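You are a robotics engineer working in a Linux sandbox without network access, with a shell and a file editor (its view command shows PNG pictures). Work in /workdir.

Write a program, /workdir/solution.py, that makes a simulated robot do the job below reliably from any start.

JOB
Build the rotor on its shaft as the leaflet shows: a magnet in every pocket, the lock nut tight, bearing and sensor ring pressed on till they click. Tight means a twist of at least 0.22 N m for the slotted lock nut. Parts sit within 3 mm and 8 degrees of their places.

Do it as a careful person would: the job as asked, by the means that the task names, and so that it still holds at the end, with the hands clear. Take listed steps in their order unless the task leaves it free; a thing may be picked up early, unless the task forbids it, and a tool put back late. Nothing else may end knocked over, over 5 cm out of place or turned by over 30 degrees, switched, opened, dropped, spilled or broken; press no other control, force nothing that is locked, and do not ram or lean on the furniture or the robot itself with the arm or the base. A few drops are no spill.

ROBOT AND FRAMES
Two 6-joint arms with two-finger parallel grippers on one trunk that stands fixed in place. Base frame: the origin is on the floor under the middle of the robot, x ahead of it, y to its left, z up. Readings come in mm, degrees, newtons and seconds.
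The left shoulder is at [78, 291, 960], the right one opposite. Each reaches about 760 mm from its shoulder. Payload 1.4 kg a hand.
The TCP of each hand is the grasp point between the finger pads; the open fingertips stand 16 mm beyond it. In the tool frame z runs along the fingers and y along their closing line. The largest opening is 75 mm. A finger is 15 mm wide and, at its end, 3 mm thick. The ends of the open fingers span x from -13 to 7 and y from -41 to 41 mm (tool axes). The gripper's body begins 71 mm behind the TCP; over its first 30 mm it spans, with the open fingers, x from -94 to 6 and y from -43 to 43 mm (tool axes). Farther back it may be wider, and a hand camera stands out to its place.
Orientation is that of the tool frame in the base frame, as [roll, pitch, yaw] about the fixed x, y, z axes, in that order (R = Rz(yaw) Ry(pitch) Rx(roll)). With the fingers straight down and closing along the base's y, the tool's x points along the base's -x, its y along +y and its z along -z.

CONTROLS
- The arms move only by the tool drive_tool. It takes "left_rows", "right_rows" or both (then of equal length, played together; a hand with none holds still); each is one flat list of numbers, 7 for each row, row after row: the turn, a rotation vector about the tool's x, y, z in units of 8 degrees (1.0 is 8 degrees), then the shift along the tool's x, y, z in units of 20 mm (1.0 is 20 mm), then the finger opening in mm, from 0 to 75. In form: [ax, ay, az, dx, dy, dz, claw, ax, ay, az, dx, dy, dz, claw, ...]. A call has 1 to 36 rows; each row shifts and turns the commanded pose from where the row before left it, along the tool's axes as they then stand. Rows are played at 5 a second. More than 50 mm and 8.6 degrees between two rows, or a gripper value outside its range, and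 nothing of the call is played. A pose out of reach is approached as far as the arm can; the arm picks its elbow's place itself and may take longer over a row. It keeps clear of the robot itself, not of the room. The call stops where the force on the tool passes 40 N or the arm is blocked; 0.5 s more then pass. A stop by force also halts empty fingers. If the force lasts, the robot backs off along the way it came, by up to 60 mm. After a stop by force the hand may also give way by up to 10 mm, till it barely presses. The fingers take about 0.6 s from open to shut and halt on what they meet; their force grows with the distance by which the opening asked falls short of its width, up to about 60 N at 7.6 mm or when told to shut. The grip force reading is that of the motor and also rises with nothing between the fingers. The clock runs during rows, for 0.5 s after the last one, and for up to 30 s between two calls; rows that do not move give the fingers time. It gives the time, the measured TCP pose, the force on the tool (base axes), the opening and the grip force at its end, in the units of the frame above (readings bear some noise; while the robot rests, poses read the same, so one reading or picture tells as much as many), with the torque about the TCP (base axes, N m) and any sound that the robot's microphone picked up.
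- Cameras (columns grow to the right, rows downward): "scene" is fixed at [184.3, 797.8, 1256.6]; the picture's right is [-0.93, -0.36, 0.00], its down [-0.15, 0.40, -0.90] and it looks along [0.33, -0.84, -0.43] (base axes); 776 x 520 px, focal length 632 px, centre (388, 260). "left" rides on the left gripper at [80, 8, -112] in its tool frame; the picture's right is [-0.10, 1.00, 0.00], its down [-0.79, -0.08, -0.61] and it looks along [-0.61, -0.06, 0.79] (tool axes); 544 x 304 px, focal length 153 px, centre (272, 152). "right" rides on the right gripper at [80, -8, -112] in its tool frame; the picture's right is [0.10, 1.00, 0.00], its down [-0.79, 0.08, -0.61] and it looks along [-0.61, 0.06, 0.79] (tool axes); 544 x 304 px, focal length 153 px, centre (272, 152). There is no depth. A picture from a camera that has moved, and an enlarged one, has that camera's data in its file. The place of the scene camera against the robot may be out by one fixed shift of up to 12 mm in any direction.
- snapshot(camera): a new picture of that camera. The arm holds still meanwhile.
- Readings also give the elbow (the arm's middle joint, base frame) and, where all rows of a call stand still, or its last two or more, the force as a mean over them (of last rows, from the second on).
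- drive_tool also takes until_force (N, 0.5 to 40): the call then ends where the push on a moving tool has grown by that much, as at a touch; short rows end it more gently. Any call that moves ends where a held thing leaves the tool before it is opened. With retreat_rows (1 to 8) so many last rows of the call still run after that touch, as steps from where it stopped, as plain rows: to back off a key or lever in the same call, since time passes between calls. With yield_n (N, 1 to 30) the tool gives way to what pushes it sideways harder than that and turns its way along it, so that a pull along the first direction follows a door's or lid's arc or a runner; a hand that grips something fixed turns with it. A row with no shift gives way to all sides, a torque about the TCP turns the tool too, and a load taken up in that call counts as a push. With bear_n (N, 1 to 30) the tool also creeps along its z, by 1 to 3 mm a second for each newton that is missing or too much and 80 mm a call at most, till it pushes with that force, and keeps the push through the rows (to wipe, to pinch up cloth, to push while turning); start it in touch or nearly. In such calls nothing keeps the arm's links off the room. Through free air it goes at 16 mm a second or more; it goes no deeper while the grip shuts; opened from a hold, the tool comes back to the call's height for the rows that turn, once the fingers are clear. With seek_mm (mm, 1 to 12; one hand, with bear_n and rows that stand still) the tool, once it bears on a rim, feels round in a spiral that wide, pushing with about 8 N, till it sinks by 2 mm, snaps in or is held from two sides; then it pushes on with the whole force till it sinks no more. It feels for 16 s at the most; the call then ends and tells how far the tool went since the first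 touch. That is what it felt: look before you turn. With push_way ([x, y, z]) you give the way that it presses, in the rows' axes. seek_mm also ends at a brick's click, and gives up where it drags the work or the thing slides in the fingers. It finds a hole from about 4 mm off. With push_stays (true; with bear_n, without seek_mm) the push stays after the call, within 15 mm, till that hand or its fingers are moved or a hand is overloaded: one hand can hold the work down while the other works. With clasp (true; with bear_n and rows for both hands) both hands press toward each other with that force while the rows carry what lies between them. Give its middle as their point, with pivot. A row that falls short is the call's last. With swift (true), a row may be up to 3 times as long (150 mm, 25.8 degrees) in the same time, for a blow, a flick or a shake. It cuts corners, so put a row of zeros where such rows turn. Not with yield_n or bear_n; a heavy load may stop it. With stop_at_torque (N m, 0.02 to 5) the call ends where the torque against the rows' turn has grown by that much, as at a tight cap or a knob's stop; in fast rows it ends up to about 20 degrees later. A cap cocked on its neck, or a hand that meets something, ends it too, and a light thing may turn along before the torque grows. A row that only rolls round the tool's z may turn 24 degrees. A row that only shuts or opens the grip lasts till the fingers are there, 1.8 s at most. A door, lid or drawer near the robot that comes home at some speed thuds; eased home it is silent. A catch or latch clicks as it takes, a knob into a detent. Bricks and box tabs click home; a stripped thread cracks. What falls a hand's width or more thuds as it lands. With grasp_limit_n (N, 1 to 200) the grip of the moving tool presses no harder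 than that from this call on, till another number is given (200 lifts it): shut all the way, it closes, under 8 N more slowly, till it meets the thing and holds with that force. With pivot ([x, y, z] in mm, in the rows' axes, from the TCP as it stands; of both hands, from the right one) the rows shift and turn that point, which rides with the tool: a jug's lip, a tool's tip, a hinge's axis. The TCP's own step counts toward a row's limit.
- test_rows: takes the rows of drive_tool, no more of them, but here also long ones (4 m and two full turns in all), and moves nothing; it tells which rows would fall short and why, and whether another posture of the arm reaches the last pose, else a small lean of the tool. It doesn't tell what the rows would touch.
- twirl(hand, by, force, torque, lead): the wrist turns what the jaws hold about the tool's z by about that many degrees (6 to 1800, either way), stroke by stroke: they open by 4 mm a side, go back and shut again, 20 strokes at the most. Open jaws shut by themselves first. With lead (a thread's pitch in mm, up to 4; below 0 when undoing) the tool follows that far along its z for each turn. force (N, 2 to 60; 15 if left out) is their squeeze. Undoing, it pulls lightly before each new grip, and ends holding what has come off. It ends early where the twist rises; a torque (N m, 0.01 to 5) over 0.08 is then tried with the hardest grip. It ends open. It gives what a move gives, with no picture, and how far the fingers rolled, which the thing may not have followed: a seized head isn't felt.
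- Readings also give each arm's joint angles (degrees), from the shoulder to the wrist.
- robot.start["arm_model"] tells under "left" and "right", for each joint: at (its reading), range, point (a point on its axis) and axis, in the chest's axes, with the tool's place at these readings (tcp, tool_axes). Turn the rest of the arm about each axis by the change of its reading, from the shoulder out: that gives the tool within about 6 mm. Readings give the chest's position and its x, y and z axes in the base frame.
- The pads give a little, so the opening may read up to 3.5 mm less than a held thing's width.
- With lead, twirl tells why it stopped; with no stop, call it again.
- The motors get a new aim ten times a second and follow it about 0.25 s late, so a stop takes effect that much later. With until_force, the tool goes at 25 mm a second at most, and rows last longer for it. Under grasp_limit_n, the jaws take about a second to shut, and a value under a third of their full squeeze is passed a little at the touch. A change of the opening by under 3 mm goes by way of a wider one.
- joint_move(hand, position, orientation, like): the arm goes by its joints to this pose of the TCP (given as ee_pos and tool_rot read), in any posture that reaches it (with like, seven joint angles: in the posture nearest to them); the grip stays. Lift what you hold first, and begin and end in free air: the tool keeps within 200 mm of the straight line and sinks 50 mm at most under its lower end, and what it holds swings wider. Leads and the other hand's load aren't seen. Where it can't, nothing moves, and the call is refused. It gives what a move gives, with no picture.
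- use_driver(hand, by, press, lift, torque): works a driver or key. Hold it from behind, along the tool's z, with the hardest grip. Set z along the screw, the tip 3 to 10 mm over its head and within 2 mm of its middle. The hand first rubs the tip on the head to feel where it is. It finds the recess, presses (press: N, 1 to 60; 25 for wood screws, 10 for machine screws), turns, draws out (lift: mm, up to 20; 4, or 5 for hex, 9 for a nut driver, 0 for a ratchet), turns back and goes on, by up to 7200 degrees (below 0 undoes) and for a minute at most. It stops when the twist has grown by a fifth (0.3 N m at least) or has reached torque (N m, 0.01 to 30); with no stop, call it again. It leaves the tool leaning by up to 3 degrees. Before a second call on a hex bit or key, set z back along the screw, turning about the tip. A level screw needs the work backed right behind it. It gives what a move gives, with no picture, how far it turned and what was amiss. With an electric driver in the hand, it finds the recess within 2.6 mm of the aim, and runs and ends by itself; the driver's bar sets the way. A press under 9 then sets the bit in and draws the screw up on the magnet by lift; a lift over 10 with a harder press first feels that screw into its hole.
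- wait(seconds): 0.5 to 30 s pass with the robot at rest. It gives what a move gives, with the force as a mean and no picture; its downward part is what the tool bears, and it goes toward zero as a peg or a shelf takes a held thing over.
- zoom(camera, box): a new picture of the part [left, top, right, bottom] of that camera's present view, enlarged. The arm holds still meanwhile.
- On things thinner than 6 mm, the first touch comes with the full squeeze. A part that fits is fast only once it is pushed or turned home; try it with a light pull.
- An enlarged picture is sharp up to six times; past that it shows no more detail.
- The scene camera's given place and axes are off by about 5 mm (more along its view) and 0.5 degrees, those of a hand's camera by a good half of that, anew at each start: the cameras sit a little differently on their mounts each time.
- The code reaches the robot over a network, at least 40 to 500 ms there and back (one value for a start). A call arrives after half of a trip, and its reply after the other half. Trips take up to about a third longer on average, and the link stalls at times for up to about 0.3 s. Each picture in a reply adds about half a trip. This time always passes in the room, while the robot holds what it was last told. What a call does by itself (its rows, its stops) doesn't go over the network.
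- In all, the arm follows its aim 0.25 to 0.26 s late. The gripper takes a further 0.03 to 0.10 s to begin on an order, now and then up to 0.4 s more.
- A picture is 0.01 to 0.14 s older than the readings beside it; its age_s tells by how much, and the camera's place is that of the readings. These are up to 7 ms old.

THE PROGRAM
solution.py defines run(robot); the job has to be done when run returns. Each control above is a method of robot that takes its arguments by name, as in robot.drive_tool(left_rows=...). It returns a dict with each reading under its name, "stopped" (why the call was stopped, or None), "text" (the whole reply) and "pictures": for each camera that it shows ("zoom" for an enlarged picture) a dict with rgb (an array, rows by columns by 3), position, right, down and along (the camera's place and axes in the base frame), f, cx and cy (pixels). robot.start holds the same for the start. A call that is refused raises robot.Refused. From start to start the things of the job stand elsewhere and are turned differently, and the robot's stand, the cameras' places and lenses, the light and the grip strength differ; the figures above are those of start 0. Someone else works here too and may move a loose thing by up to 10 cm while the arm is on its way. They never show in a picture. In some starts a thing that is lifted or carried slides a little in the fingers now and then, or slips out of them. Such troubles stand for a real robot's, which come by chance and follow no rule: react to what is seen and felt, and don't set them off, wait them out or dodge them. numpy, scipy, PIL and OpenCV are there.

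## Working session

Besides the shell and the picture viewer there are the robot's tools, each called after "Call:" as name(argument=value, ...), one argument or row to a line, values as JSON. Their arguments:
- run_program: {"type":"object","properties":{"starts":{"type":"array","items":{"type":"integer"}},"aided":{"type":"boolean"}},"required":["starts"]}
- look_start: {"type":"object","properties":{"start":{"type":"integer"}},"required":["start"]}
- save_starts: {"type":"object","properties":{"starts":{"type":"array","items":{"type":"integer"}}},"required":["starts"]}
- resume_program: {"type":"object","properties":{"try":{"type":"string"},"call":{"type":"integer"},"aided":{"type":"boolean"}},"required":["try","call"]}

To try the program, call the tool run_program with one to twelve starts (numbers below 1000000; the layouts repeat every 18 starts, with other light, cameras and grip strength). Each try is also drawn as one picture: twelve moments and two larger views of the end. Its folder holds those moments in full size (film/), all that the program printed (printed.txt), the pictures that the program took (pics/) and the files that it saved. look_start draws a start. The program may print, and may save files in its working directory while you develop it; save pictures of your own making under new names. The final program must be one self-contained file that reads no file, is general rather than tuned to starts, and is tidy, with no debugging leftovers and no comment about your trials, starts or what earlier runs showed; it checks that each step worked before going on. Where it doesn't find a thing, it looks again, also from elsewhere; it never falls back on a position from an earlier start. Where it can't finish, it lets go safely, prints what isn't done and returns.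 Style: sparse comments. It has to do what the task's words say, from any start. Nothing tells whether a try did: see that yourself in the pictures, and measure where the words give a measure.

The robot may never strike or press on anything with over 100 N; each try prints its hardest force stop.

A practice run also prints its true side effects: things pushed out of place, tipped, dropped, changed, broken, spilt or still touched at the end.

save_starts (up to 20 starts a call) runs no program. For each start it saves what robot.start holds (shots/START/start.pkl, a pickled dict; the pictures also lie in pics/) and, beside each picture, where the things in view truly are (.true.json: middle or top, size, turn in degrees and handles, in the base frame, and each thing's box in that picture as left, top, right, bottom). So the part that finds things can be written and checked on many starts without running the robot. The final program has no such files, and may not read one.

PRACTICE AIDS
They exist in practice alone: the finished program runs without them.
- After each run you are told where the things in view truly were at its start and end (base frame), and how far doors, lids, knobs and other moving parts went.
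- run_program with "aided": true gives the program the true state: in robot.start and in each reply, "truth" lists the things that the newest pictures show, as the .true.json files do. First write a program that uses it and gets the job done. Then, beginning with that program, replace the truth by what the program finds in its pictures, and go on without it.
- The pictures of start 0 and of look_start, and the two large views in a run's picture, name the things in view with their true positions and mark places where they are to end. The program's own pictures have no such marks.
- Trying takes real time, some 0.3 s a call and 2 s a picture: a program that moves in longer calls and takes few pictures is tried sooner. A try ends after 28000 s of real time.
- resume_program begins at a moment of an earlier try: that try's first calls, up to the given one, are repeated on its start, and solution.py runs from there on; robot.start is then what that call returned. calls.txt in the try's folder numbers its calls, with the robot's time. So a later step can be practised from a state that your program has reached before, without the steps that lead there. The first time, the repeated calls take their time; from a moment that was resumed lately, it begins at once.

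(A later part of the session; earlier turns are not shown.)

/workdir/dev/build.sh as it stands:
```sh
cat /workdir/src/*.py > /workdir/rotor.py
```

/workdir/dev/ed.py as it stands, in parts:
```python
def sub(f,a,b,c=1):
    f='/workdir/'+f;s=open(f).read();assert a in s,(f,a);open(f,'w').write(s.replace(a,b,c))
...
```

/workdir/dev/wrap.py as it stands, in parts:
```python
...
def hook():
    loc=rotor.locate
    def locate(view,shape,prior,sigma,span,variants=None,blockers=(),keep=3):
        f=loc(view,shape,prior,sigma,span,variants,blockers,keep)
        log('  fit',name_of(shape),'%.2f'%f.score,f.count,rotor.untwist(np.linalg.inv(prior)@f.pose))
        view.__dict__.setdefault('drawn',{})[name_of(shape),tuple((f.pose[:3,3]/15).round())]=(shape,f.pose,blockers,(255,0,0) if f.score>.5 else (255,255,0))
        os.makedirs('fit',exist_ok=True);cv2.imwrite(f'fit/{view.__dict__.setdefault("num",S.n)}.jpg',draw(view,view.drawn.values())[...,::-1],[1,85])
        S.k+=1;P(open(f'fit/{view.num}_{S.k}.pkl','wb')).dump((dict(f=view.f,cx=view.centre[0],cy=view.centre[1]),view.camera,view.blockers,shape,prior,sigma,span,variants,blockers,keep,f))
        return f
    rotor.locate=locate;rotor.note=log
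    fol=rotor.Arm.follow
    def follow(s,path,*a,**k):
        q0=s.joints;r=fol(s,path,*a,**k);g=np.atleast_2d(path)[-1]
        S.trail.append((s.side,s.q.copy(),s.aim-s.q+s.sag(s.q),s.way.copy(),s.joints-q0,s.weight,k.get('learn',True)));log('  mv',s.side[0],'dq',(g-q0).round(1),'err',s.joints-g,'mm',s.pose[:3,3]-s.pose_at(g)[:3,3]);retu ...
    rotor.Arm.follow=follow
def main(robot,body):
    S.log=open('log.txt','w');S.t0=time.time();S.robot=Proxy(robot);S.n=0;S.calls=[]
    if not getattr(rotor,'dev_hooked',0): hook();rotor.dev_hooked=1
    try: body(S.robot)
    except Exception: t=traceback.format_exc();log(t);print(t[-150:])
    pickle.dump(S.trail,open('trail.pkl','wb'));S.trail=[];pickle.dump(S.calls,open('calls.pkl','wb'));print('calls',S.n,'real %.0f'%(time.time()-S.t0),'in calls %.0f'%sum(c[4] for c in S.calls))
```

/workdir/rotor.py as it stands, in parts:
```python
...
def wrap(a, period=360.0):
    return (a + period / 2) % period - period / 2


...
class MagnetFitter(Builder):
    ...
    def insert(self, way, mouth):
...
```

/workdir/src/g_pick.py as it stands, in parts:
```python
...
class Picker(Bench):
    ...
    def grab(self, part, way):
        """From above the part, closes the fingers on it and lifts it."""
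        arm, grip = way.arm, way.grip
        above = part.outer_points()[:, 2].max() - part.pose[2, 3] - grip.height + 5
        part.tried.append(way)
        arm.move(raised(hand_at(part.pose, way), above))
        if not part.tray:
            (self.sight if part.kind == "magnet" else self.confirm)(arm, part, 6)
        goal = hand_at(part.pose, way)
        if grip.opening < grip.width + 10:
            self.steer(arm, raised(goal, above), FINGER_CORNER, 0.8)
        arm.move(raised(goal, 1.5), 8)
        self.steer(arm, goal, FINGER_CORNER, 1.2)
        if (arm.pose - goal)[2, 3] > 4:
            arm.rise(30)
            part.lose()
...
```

View /workdir/v/a.png

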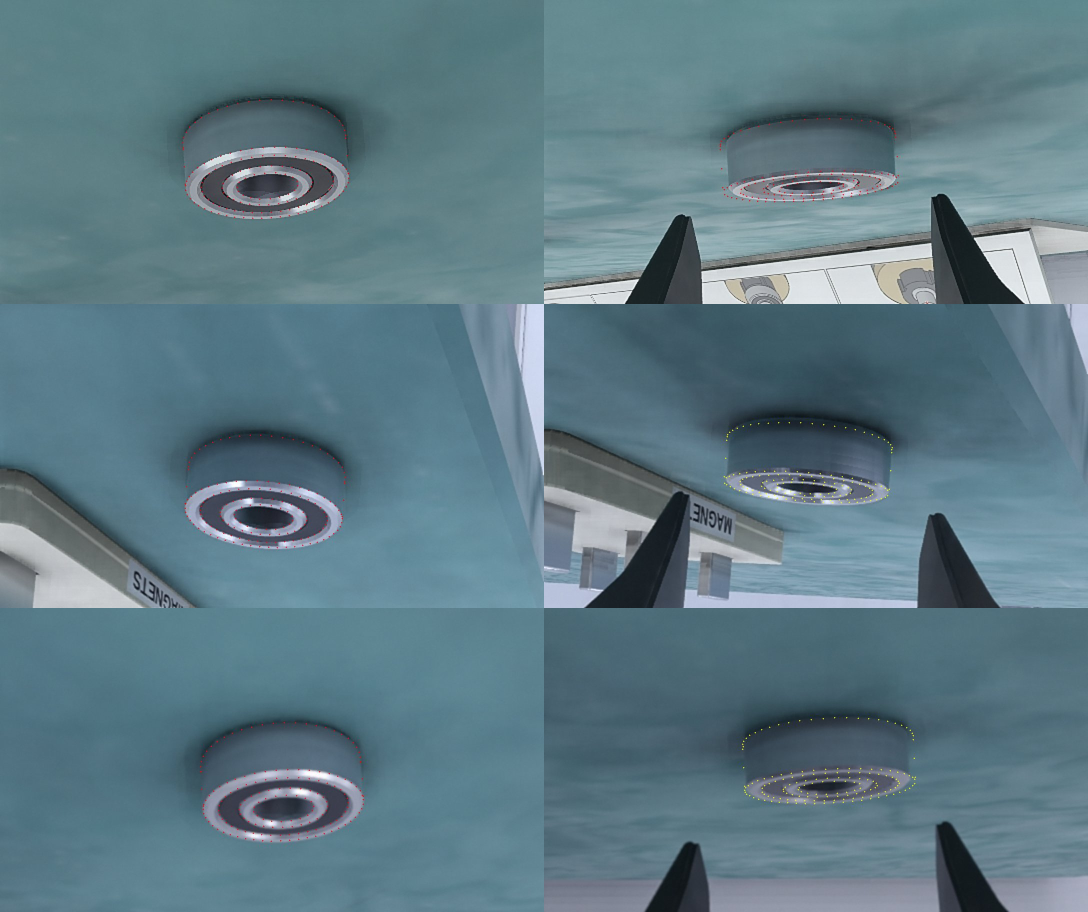

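```bash
cd /workdir; python3 - <<'E'
import sys;sys.path.insert(0,'dev')
from ed import *
sub('src/g_pick.py','''        if not part.tray:
            (self.sight''','''        if not part.tray and (part.kind != "bearing" or way.lean <= 35):
            (self.sight''')
sub('dev/wrap.py',"    if not getattr(rotor,'dev_hooked',0): hook();rotor.dev_hooked=1\n","    rotor.note=log\n")
E
sh dev/build.sh; cp dev/full.py solution.py
```

```text
(no output)
```

Call:
run_program(
  starts=[174,166,167,168,169,170,172,175],
  aided=true,
)

```text
start 174: the program ran to its end; ended at 1452 s after 756 calls; force stops 0; side effects: none; picture: runs/053_start174/film.png
truly, at the start (base frame, mm): balance disc middle [474.0, 54.0, 744.0], turned 91.0 degrees; lamination stack middle [698.0, 353.0, 753.0], turned -28.0 degrees; magnet blank middle [488.0, 365.0, 756.0], turned -4.0 degrees; magnet blank middle [485.0, 318.0, 756.0], turned -4.0 degrees; magnet blank middle [481.0, 270.0, 756.0], turned -4.0 degrees; magnet blank middle [536.0, 362.0, 756.0], turned -4.0 degrees; magnet blank middle [533.0, 314.0, 756.0], turned -4.0 degrees; magnet blank middle [529.0, 266.0, 756.0], turned -4.0 degrees; lamination stack middle [590.0, 185.0, 753.0], turned 59.0 degrees; magnet blank middle [498.0, -18.0, 756.0], turned -17.0 degrees; magnet blank middle [484.0, -64.0, 756.0], turned -17.0 degrees; magnet blank middle [470.0, -109.0, 756.0], turned -17.0 degrees; magnet blank middle [544.0, -32.0, 756.0], turned -17.0 degrees; magnet blank middle [530.0, -78.0, 756.0], turned -17.0 degrees; magnet blank middle [516.0, -124.0, 756.0], turned -17.0 degrees; balance disc middle [690.0, -263.0, 744.0], turned -5.0 degrees
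truly, at the end (base frame, mm): balance disc middle [580.0, 100.0, 855.0], turned -90.0 degrees; lamination stack middle [580.0, 100.0, 812.0], turned -90.0 degrees; magnet blank middle [569.0, 82.0, 813.0], turned -121.0 degrees; magnet blank middle [591.0, 119.0, 839.0], turned -120.0 degrees; magnet blank middle [591.0, 81.0, 813.0], turned -60.0 degrees; magnet blank middle [569.0, 81.0, 839.0], turned -120.0 degrees; magnet blank middle [601.0, 100.0, 813.0], turned -1.0 degrees; magnet blank middle [590.0, 81.0, 839.0], turned -60.0 degrees; lamination stack middle [580.0, 100.0, 838.0], turned -90.0 degrees; balance disc middle [580.0, 100.0, 795.0], turned -90.0 degrees; slotted lock nut middle [580.0, 100.0, 864.0], turned 169.0 degrees; rotor bearing middle [580.0, 100.0, 877.0], turned 133.0 degrees; sensor ring middle [580.0, 100.0, 889.0], turned -84.0 degrees; rotor shaft middle [580.0, 100.0, 824.0], turned -90.0 degrees; magnet holder middle [507.0, 317.0, 746.0], turned -94.0 degrees; magnet holder middle [509.0, -62.0, 746.0], turned -106.0 degrees
[] 0 troubles
calls 756 real 1544 in calls 1211

start 166: the program ran to its end; ended at 1703 s after 809 calls; force stops 0; side effects: none; picture: runs/053_start166/film.png
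truly, at the start (base frame, mm): balance disc middle [412.0, 336.0, 744.0], turned 146.0 degrees; lamination stack middle [439.0, 84.0, 753.0], turned 82.0 degrees; magnet blank middle [520.0, 287.0, 756.0], turned 36.0 degrees; magnet blank middle [548.0, 248.0, 756.0], turned 36.0 degrees; magnet blank middle [576.0, 209.0, 756.0], turned 36.0 degrees; magnet blank middle [559.0, 315.0, 756.0], turned 36.0 degrees; magnet blank middle [587.0, 276.0, 756.0], turned 36.0 degrees; magnet blank middle [615.0, 237.0, 756.0], turned 36.0 degrees; lamination stack middle [585.0, 122.0, 753.0], turned 75.0 degrees; magnet blank middle [371.0, -67.0, 756.0], turned -9.0 degrees; magnet blank middle [364.0, -114.0, 756.0], turned -9.0 degrees; magnet blank middle [357.0, -162.0, 756.0], turned -9.0 degrees; magnet blank middle [419.0, -74.0, 756.0], turned -9.0 degrees; magnet blank middle [412.0, -122.0, 756.0], turned -9.0 degrees; magnet blank middle [404.0, -169.0, 756.0], turned -9.0 degrees; balance disc middle [524.0, -189.0, 744.0], turned -140.0 degrees
truly, at the end (base frame, mm): balance disc middle [530.0, 50.0, 855.0], turned -90.0 degrees; lamination stack middle [530.0, 50.0, 812.0], turned -88.0 degrees; magnet blank middle [519.0, 68.0, 839.0], turned -60.0 degrees; magnet blank middle [519.0, 32.0, 839.0], turned 60.0 degrees; magnet blank middle [518.0, 68.0, 813.0], turned -58.0 degrees; magnet blank middle [541.0, 32.0, 839.0], turned -60.0 degrees; lamination stack middle [530.0, 50.0, 838.0], turned -90.0 degrees; balance disc middle [530.0, 50.0, 795.0], turned -91.0 degrees; slotted lock nut middle [530.0, 50.0, 864.0], turned -149.0 degrees; rotor bearing middle [530.0, 50.0, 877.0], turned 22.0 degrees; sensor ring middle [530.0, 50.0, 889.0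], turned 19.0 degrees; rotor shaft middle [530.0, 50.0, 824.0], turned -90.0 degrees; magnet holder middle [565.0, 262.0, 746.0], turned -54.0 degrees; magnet holder middle [388.0, -117.0, 746.0], turned -99.0 degrees
[] 2 troubles
calls 809 real 1671 in calls 1282

start 167: the program ran to its end; ended at 1514 s after 799 calls; force stops 0; side effects: none; picture: runs/053_start167/film.png
truly, at the start (base frame, mm): balance disc middle [591.0, 152.0, 744.0], turned 30.0 degrees; lamination stack middle [686.0, -100.0, 753.0], turned -161.0 degrees; magnet blank middle [454.0, 186.0, 756.0], turned -35.0 degrees; magnet blank middle [426.0, 146.0, 756.0], turned -35.0 degrees; magnet blank middle [399.0, 107.0, 756.0], turned -35.0 degrees; magnet blank middle [493.0, 158.0, 756.0], turned -35.0 degrees; magnet blank middle [466.0, 119.0, 756.0], turned -35.0 degrees; magnet blank middle [439.0, 80.0, 756.0], turned -35.0 degrees; lamination stack middle [378.0, -175.0, 753.0], turned 26.0 degrees; magnet blank middle [440.0, -295.0, 756.0], turned 14.0 degrees; magnet blank middle [452.0, -342.0, 756.0], turned 14.0 degrees; magnet blank middle [464.0, -388.0, 756.0], turned 14.0 degrees; magnet blank middle [487.0, -283.0, 756.0], turned 14.0 degrees; magnet blank middle [499.0, -330.0, 756.0], turned 14.0 degrees; magnet blank middle [510.0, -377.0, 756.0], turned 14.0 degrees; balance disc middle [638.0, -260.0, 744.0], turned 25.0 degrees
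truly, at the end (base frame, mm): balance disc middle [580.0, -100.0, 795.0], turned -90.0 degrees; lamination stack middle [580.0, -100.0, 838.0], turned -90.0 degrees; magnet blank middle [590.0, -118.0, 839.0], turned -60.0 degrees; lamination stack middle [580.0, -100.0, 812.0], turned -90.0 degrees; balance disc middle [580.0, -100.0, 855.0], turned -85.0 degrees; slotted lock nut middle [580.0, -100.0, 864.0], turned 155.0 degrees; rotor bearing middle [580.0, -100.0, 877.0], turned 138.0 degrees; sensor ring middle [580.0, -100.0, 889.0], turned 75.0 degrees; magnet holder middle [474.0, -337.0, 746.0], turned -76.0 degrees; rotor shaft middle [580.0, -100.0, 824.0], turned -90.0 degrees; magnet holder middle [447.0, 132.0, 746.0], turned -124.0 degrees
[] 1 troubles
calls 799 real 1514 in calls 1243

start 168: the program ran to its end; ended at 1438 s after 743 calls; force stops 0; side effects: none; picture: runs/053_start168/film.png
truly, at the start (base frame, mm): balance disc middle [415.0, 123.0, 744.0], turned 3.0 degrees; lamination stack middle [612.0, -23.0, 753.0], turned -99.0 degrees; magnet blank middle [529.0, 259.0, 756.0], turned -11.0 degrees; magnet blank middle [521.0, 212.0, 756.0], turned -11.0 degrees; magnet blank middle [512.0, 164.0, 756.0], turned -11.0 degrees; magnet blank middle [577.0, 250.0, 756.0], turned -11.0 degrees; magnet blank middle [568.0, 203.0, 756.0], turned -11.0 degrees; magnet blank middle [559.0, 156.0, 756.0], turned -11.0 degrees; lamination stack middle [551.0, -302.0, 753.0], turned 36.0 degrees; magnet blank middle [521.0, -109.0, 756.0], turned -11.0 degrees; magnet blank middle [512.0, -156.0, 756.0], turned -11.0 degrees; magnet blank middle [503.0, -203.0, 756.0], turned -11.0 degrees; magnet blank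 middle [568.0, -118.0, 756.0], turned -11.0 degrees; magnet blank middle [559.0, -165.0, 756.0], turned -11.0 degrees; magnet blank middle [550.0, -212.0, 756.0], turned -11.0 degrees; balance disc middle [694.0, -216.0, 744.0], turned 151.0 degrees
truly, at the end (base frame, mm): balance disc middle [530.0, 0.0, 795.0], turned -91.0 degrees; lamination stack middle [530.0, 0.0, 812.0], turned -91.0 degrees; magnet blank middle [541.0, 18.0, 839.0], turned -120.0 degrees; magnet blank middle [520.0, 18.0, 839.0], turned -60.0 degrees; magnet blank middle [541.0, 19.0, 813.0], turned 60.0 degrees; magnet blank middle [541.0, -19.0, 813.0], turned -61.0 degrees; magnet blank middle [520.0, 19.0, 813.0], turned -61.0 degrees; magnet blank middle [552.0, 0.0, 813.0], turned -1.0 degrees; lamination stack middle [530.0, 0.0, 838.0], turned -90.0 degrees; balance disc middle [530.0, 0.0, 855.0], turned -88.0 degrees; slotted lock nut middle [530.0, 0.0, 864.0], turned -123.0 degrees; rotor bearing middle [530.0, 0.0, 877.0], turned -148.0 degrees; sensor ring middle [530.0, 0.0, 889.0], turned -127.0 degrees; rotor shaft middle [530.0, 0.0, 824.0], turned -91.0 degrees; magnet holder middle [542.0, 207.0, 746.0], turned -101.0 degrees; magnet holder middle [534.0, -163.0, 746.0], turned -101.0 degrees
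[] 1 troubles
calls 743 real 1412 in calls 1151

start 169: the program ran to its end; ended at 1477 s after 736 calls; force stops 0; side effects: none; picture: runs/053_start169/film.png
truly, at the start (base frame, mm): balance disc middle [622.0, 77.0, 744.0], turned 114.0 degrees; lamination stack middle [420.0, -60.0, 753.0], turned 3.0 degrees; magnet blank middle [487.0, 174.0, 756.0], turned -15.0 degrees; magnet blank middle [474.0, 128.0, 756.0], turned -15.0 degrees; magnet blank middle [462.0, 82.0, 756.0], turned -15.0 degrees; magnet blank middle [533.0, 162.0, 756.0], turned -15.0 degrees; magnet blank middle [521.0, 115.0, 756.0], turned -15.0 degrees; magnet blank middle [508.0, 69.0, 756.0], turned -15.0 degrees; lamination stack middle [614.0, -259.0, 753.0], turned 155.0 degrees; magnet blank middle [382.0, -218.0, 756.0], turned -30.0 degrees; magnet blank middle [359.0, -260.0, 756.0], turned -30.0 degrees; magnet blank middle [335.0, -302.0, 756.0], turned -30.0 degrees; magnet blank middle [424.0, -242.0, 756.0], turned -30.0 degrees; magnet blank middle [400.0, -284.0, 756.0], turned -30.0 degrees; magnet blank middle [377.0, -326.0, 756.0], turned -30.0 degrees; balance disc middle [368.0, -418.0, 744.0], turned 124.0 degrees
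truly, at the end (base frame, mm): balance disc middle [530.0, -50.0, 855.0], turned -90.0 degrees; lamination stack middle [530.0, -50.0, 812.0], turned -90.0 degrees; magnet blank middle [541.0, -31.0, 813.0], turned 59.0 degrees; lamination stack middle [530.0, -50.0, 838.0], turned -90.0 degrees; magnet blank middle [551.0, -50.0, 813.0], turned 0.0 degrees; balance disc middle [530.0, -50.0, 795.0], turned -90.0 degrees; slotted lock nut middle [530.0, -50.0, 864.0], turned -52.0 degrees; rotor bearing middle [530.0, -50.0, 877.0], turned 127.0 degrees; sensor ring middle [530.0, -50.0, 889.0], turned -154.0 degrees; magnet holder middle [380.0, -273.0, 746.0], turned -120.0 degrees; rotor shaft middle [530.0, -50.0, 824.0], turned -91.0 degrees; magnet holder middle [503.0, 122.0, 746.0], turned -103.0 degrees
[] 1 troubles
calls 736 real 1445 in calls 1158

start 170: the program ran to its end; ended at 1652 s after 705 calls; force stops 0; side effects: none; picture: runs/053_start170/film.png
truly, at the start (base frame, mm): balance disc middle [622.0, 121.0, 744.0], turned -147.0 degrees; lamination stack middle [294.0, -123.0, 753.0], turned 156.0 degrees; magnet blank middle [351.0, 215.0, 756.0], turned 6.0 degrees; magnet blank middle [356.0, 167.0, 756.0], turned 6.0 degrees; magnet blank middle [361.0, 119.0, 756.0], turned 6.0 degrees; magnet blank middle [399.0, 220.0, 756.0], turned 6.0 degrees; magnet blank middle [404.0, 172.0, 756.0], turned 6.0 degrees; magnet blank middle [409.0, 124.0, 756.0], turned 6.0 degrees; lamination stack middle [384.0, 18.0, 753.0], turned -105.0 degrees; magnet blank middle [382.0, -199.0, 756.0], turned 15.0 degrees; magnet blank middle [395.0, -246.0, 756.0], turned 15.0 degrees; magnet blank middle [407.0, -292.0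, 756.0], turned 15.0 degrees; magnet blank middle [428.0, -186.0, 756.0], turned 15.0 degrees; magnet blank middle [441.0, -233.0, 756.0], turned 15.0 degrees; magnet blank middle [454.0, -279.0, 756.0], turned 15.0 degrees; balance disc middle [463.0, -458.0, 744.0], turned -33.0 degrees
truly, at the end (base frame, mm): balance disc middle [480.0, 0.0, 795.0], turned -90.0 degrees; lamination stack middle [480.0, 0.0, 838.0], turned -90.0 degrees; magnet blank middle [491.0, -19.0, 813.0], turned -61.0 degrees; magnet blank middle [469.0, 19.0, 839.0], turned -60.0 degrees; magnet blank middle [491.0, -18.0, 839.0], turned -60.0 degrees; magnet blank middle [470.0, 18.0, 813.0], turned -61.0 degrees; magnet blank middle [501.0, 0.0, 839.0], turned 0.0 degrees; magnet blank middle [501.0, 0.0, 813.0], turned -1.0 degrees; lamination stack middle [480.0, 0.0, 812.0], turned -91.0 degrees; balance disc middle [480.0, 0.0, 855.0], turned -89.0 degrees; slotted lock nut middle [480.0, 0.0, 864.0], turned -44.0 degrees; rotor bearing middle [480.0, 0.0, 877.0], turned -143.0 degrees; sensor ring middle [480.0, 0.0, 889.0], turned 178.0 degrees; magnet holder middle [379.0, 169.0, 746.0], turned -85.0 degrees; rotor shaft middle [480.0, 0.0, 824.0], turned -91.0 degrees; magnet holder middle [418.0, -239.0, 746.0], turned -74.0 degrees
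[] 0 troubles
calls 705 real 1564 in calls 1275

start 172: the program ran to its end; ended at 1347 s after 726 calls; force stops 0; side effects: none; picture: runs/053_start172/film.png
truly, at the start (base frame, mm): balance disc middle [472.0, 287.0, 744.0], turned -76.0 degrees; lamination stack middle [562.0, 216.0, 753.0], turned 18.0 degrees; magnet blank middle [435.0, 134.0, 756.0], turned -14.0 degrees; magnet blank middle [423.0, 87.0, 756.0], turned -14.0 degrees; magnet blank middle [411.0, 41.0, 756.0], turned -14.0 degrees; magnet blank middle [482.0, 122.0, 756.0], turned -14.0 degrees; magnet blank middle [470.0, 75.0, 756.0], turned -14.0 degrees; magnet blank middle [458.0, 29.0, 756.0], turned -14.0 degrees; lamination stack middle [629.0, -313.0, 753.0], turned 39.0 degrees; magnet blank middle [457.0, -276.0, 756.0], turned 18.0 degrees; magnet blank middle [472.0, -321.0, 756.0], turned 18.0 degrees; magnet blank middle [487.0, -367.0, 756.0], turned 18.0 degrees; magnet blank middle [503.0, -261.0, 756.0], turned 18.0 degrees; magnet blank middle [518.0, -307.0, 756.0], turned 18.0 degrees; magnet blank middle [533.0, -352.0, 756.0], turned 18.0 degrees; balance disc middle [696.0, -442.0, 744.0], turned -166.0 degrees
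truly, at the end (base frame, mm): balance disc middle [530.0, -50.0, 795.0], turned -92.0 degrees; lamination stack middle [530.0, -50.0, 812.0], turned -90.0 degrees; magnet blank middle [541.0, -69.0, 813.0], turned -60.0 degrees; magnet blank middle [519.0, -31.0, 839.0], turned -59.0 degrees; magnet blank middle [541.0, -32.0, 813.0], turned 60.0 degrees; lamination stack middle [530.0, -50.0, 838.0], turned -89.0 degrees; balance disc middle [530.0, -50.0, 855.0], turned -89.0 degrees; slotted lock nut middle [530.0, -50.0, 864.0], turned -45.0 degrees; rotor bearing middle [530.0, -50.0, 877.0], turned 11.0 degrees; sensor ring middle [530.0, -50.0, 889.0], turned 146.0 degrees; rotor shaft middle [530.0, -50.0, 824.0], turned -90.0 degrees; magnet holder middle [496.0, -315.0, 746.0], turned -73.0 degrees; magnet holder middle [445.0, 80.0, 746.0], turned -105.0 degrees
[] 1 troubles
calls 726 real 1396 in calls 1076

start 175: the program ran to its end; ended at 1404 s after 767 calls; force stops 0; side effects: none; picture: runs/053_start175/film.png
truly, at the start (base frame, mm): balance disc middle [357.0, 338.0, 744.0], turned 77.0 degrees; lamination stack middle [664.0, 131.0, 753.0], turned 20.0 degrees; magnet blank middle [490.0, 253.0, 756.0], turned 29.0 degrees; magnet blank middle [513.0, 211.0, 756.0], turned 29.0 degrees; magnet blank middle [536.0, 169.0, 756.0], turned 29.0 degrees; magnet blank middle [532.0, 276.0, 756.0], turned 29.0 degrees; magnet blank middle [555.0, 234.0, 756.0], turned 29.0 degrees; magnet blank middle [578.0, 192.0, 756.0], turned 29.0 degrees; lamination stack middle [394.0, -30.0, 753.0], turned -39.0 degrees; magnet blank middle [454.0, -177.0, 756.0], turned 5.0 degrees; magnet blank middle [458.0, -225.0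, 756.0], turned 5.0 degrees; magnet blank middle [462.0, -273.0, 756.0], turned 5.0 degrees; magnet blank middle [501.0, -173.0, 756.0], turned 5.0 degrees; magnet blank middle [506.0, -221.0, 756.0], turned 5.0 degrees; magnet blank middle [510.0, -268.0, 756.0], turned 5.0 degrees; balance disc middle [533.0, -396.0, 744.0], turned -6.0 degrees
truly, at the end (base frame, mm): balance disc middle [530.0, 0.0, 795.0], turned -91.0 degrees; lamination stack middle [530.0, 0.0, 838.0], turned -92.0 degrees; magnet blank middle [519.0, -18.0, 839.0], turned 58.0 degrees; lamination stack middle [530.0, 0.0, 812.0], turned -90.0 degrees; magnet blank middle [541.0, 19.0, 813.0], turned 60.0 degrees; magnet blank middle [509.0, 0.0, 813.0], turned 0.0 degrees; magnet blank middle [509.0, 1.0, 839.0], turned -2.0 degrees; balance disc middle [530.0, 0.0, 855.0], turned -91.0 degrees; slotted lock nut middle [530.0, 0.0, 864.0], turned 90.0 degrees; rotor bearing middle [530.0, 0.0, 877.0], turned -35.0 degrees; sensor ring middle [530.0, 0.0, 889.0], turned -68.0 degrees; rotor shaft middle [530.0, 0.0, 824.0], turned -90.0 degrees; magnet holder middle [481.0, -224.0, 746.0], turned -85.0 degrees
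[] 2 troubles
calls 767 real 1465 in calls 1174
```

```bash
cd /workdir; cat > dev/tr.sh <<'E'
for d in /workdir/runs/$1*; do echo == ${d##*/}; grep -E "TROUBLE|FOUND|CRASH|DRAG|EARLY|STOPPED|TEXT" $d/log.txt | sed 's/array//g; s/np.float64//g; s/\(\.[0-9][0-9]\)[0-9]*/\1/g; s/; the commanded.*//' | cut -c1-120; done
E
sh dev/tr.sh 053; python3 - <<'E'
import glob,re,collections
# insertion attempts per magnet, fill scores, thread_on iterations, nut torques
att=collections.Counter();fl=[];th=collections.defaultdict(list);tq=[];seat=[]
for f in sorted(glob.glob('/workdir/runs/05[13]*/log.txt')):
    n=0;k=0;step=None
    for l in open(f):
        if '] STEP' in l:
            if k: th[step].append(k)
            step=l.split('STEP ')[1].split(' |')[0];k=0
        if '  seen' in l: n+=1
        if '] at ' in l: k+=1
        if '] filled' in l:
            att[n]+=1;n=0;fl.append([float(x) for x in l.split()[2:4]])
    th[step].append(k)
print(sorted(att.items()));import numpy as np;fl=np.array(fl);print(np.sort(fl[:,0])[:6].round(2),np.sort(fl[:,1])[:6].round(2))
for s,v in th.items(): print(s,sorted(v))
E
```

```text
== 053_start166
[321] TEXT drive_tool stopped in row 7 (left hand): the held thing left the tool
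[321] TROUBLE a stack slipped out of the left hand | real 629 sim 635
[331] FOUND stack [578.49 126.02 750.4 ] [0.   0.01 1.  ]
[563] TROUBLE a nut is not where it was | real 1038 sim 1113
[586] FOUND nut [ 488.64 -300.05  742.74] [-0.   -0.01  1.  ]
== 053_start167
[67] EARLY stack
[328] TEXT drive_tool stopped in row 6 (left hand): the arm was blocked
[329] TROUBLE the left arm was stopped | real 580 sim 610
== 053_start168
[70] EARLY stack
[594] TEXT drive_tool stopped in row 3 (left hand): the held thing left the tool
[594] TROUBLE the left arm was stopped | real 1087 sim 1155
== 053_start169
[491] TROUBLE a disc is not where it was | real 858 sim 922
[516] FOUND disc [355.93 199.27 745.77] [ 0. -0.  1.]
== 053_start170
== 053_start172
[299] TEXT drive_tool stopped in row 7 (right hand): the held thing left the tool
[299] TROUBLE a stack slipped out of the right hand | real 540 sim 515
[309] FOUND stack [ 624.66 -307.08  751.5 ] [-0.02 -0.    1.  ]
== 053_start174
[112] TEXT drive_tool stopped in row 10 (left hand): the arm was blocked
== 053_start175
[112] TROUBLE a stack is not where it was | real 253 sim 196
[135] FOUND stack [ 406.49 -110.92  752.81] [-0.  0.  1.]
[593] TEXT drive_tool stopped in row 1 (left hand): the held thing left the tool
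[593] TROUBLE the left arm was stopped | real 1022 sim 1067
[(1, 180), (2, 9), (4, 1), (5, 2)]
[0.85 0.88 0.9  0.93 0.94 0.94] [0.55 0.58 0.58 0.6  0.61 0.61]
lower disc [4, 4, 4, 4, 4, 4, 5, 5, 5, 5, 5, 5, 5, 5, 5, 6]
lower stack [4, 4, 4, 4, 4, 4, 4, 4, 4, 4, 4, 5, 5, 5, 6, 7]
upper stack [1, 4, 4, 4, 4, 4, 5, 5, 5, 5, 5, 5, 5, 6, 6, 7, 7]
upper disc [4, 4, 4, 4, 4, 4, 4, 4, 4, 5, 5, 5, 5, 5, 5, 5]
lock nut [3, 3, 3, 3, 3, 3, 3, 3, 4, 4, 4, 4, 4, 4, 4, 5]
bearing [3, 3, 4, 4, 4, 4, 4, 5, 5, 5, 5, 5, 7, 8, 21]
sensor ring [3, 4, 4, 4, 4, 4, 5, 5, 5, 5, 5, 5, 5, 6, 7]
tightening the nut [0]
```

```bash
cd /workdir; ls; ls runs | tail -8; wc -l src/*.py
```

```text
__pycache__
dev
pics
rotor.py
runs
shots
solution.py
src
start0
v
053_start166
053_start167
053_start168
053_start169
053_start170
053_start172
053_start174
053_start175
   172 src/a_geom.py
   259 src/b_shapes.py
   163 src/c_vision.py
   108 src/d_survey.py
   265 src/e_arm.py
   376 src/f_job.py
   371 src/g_pick.py
   112 src/h_build.py
   145 src/i_magnets.py
   135 src/j_nut.py
   388 src/k_fallen.py
    58 src/l_run.py
  2552 total
```

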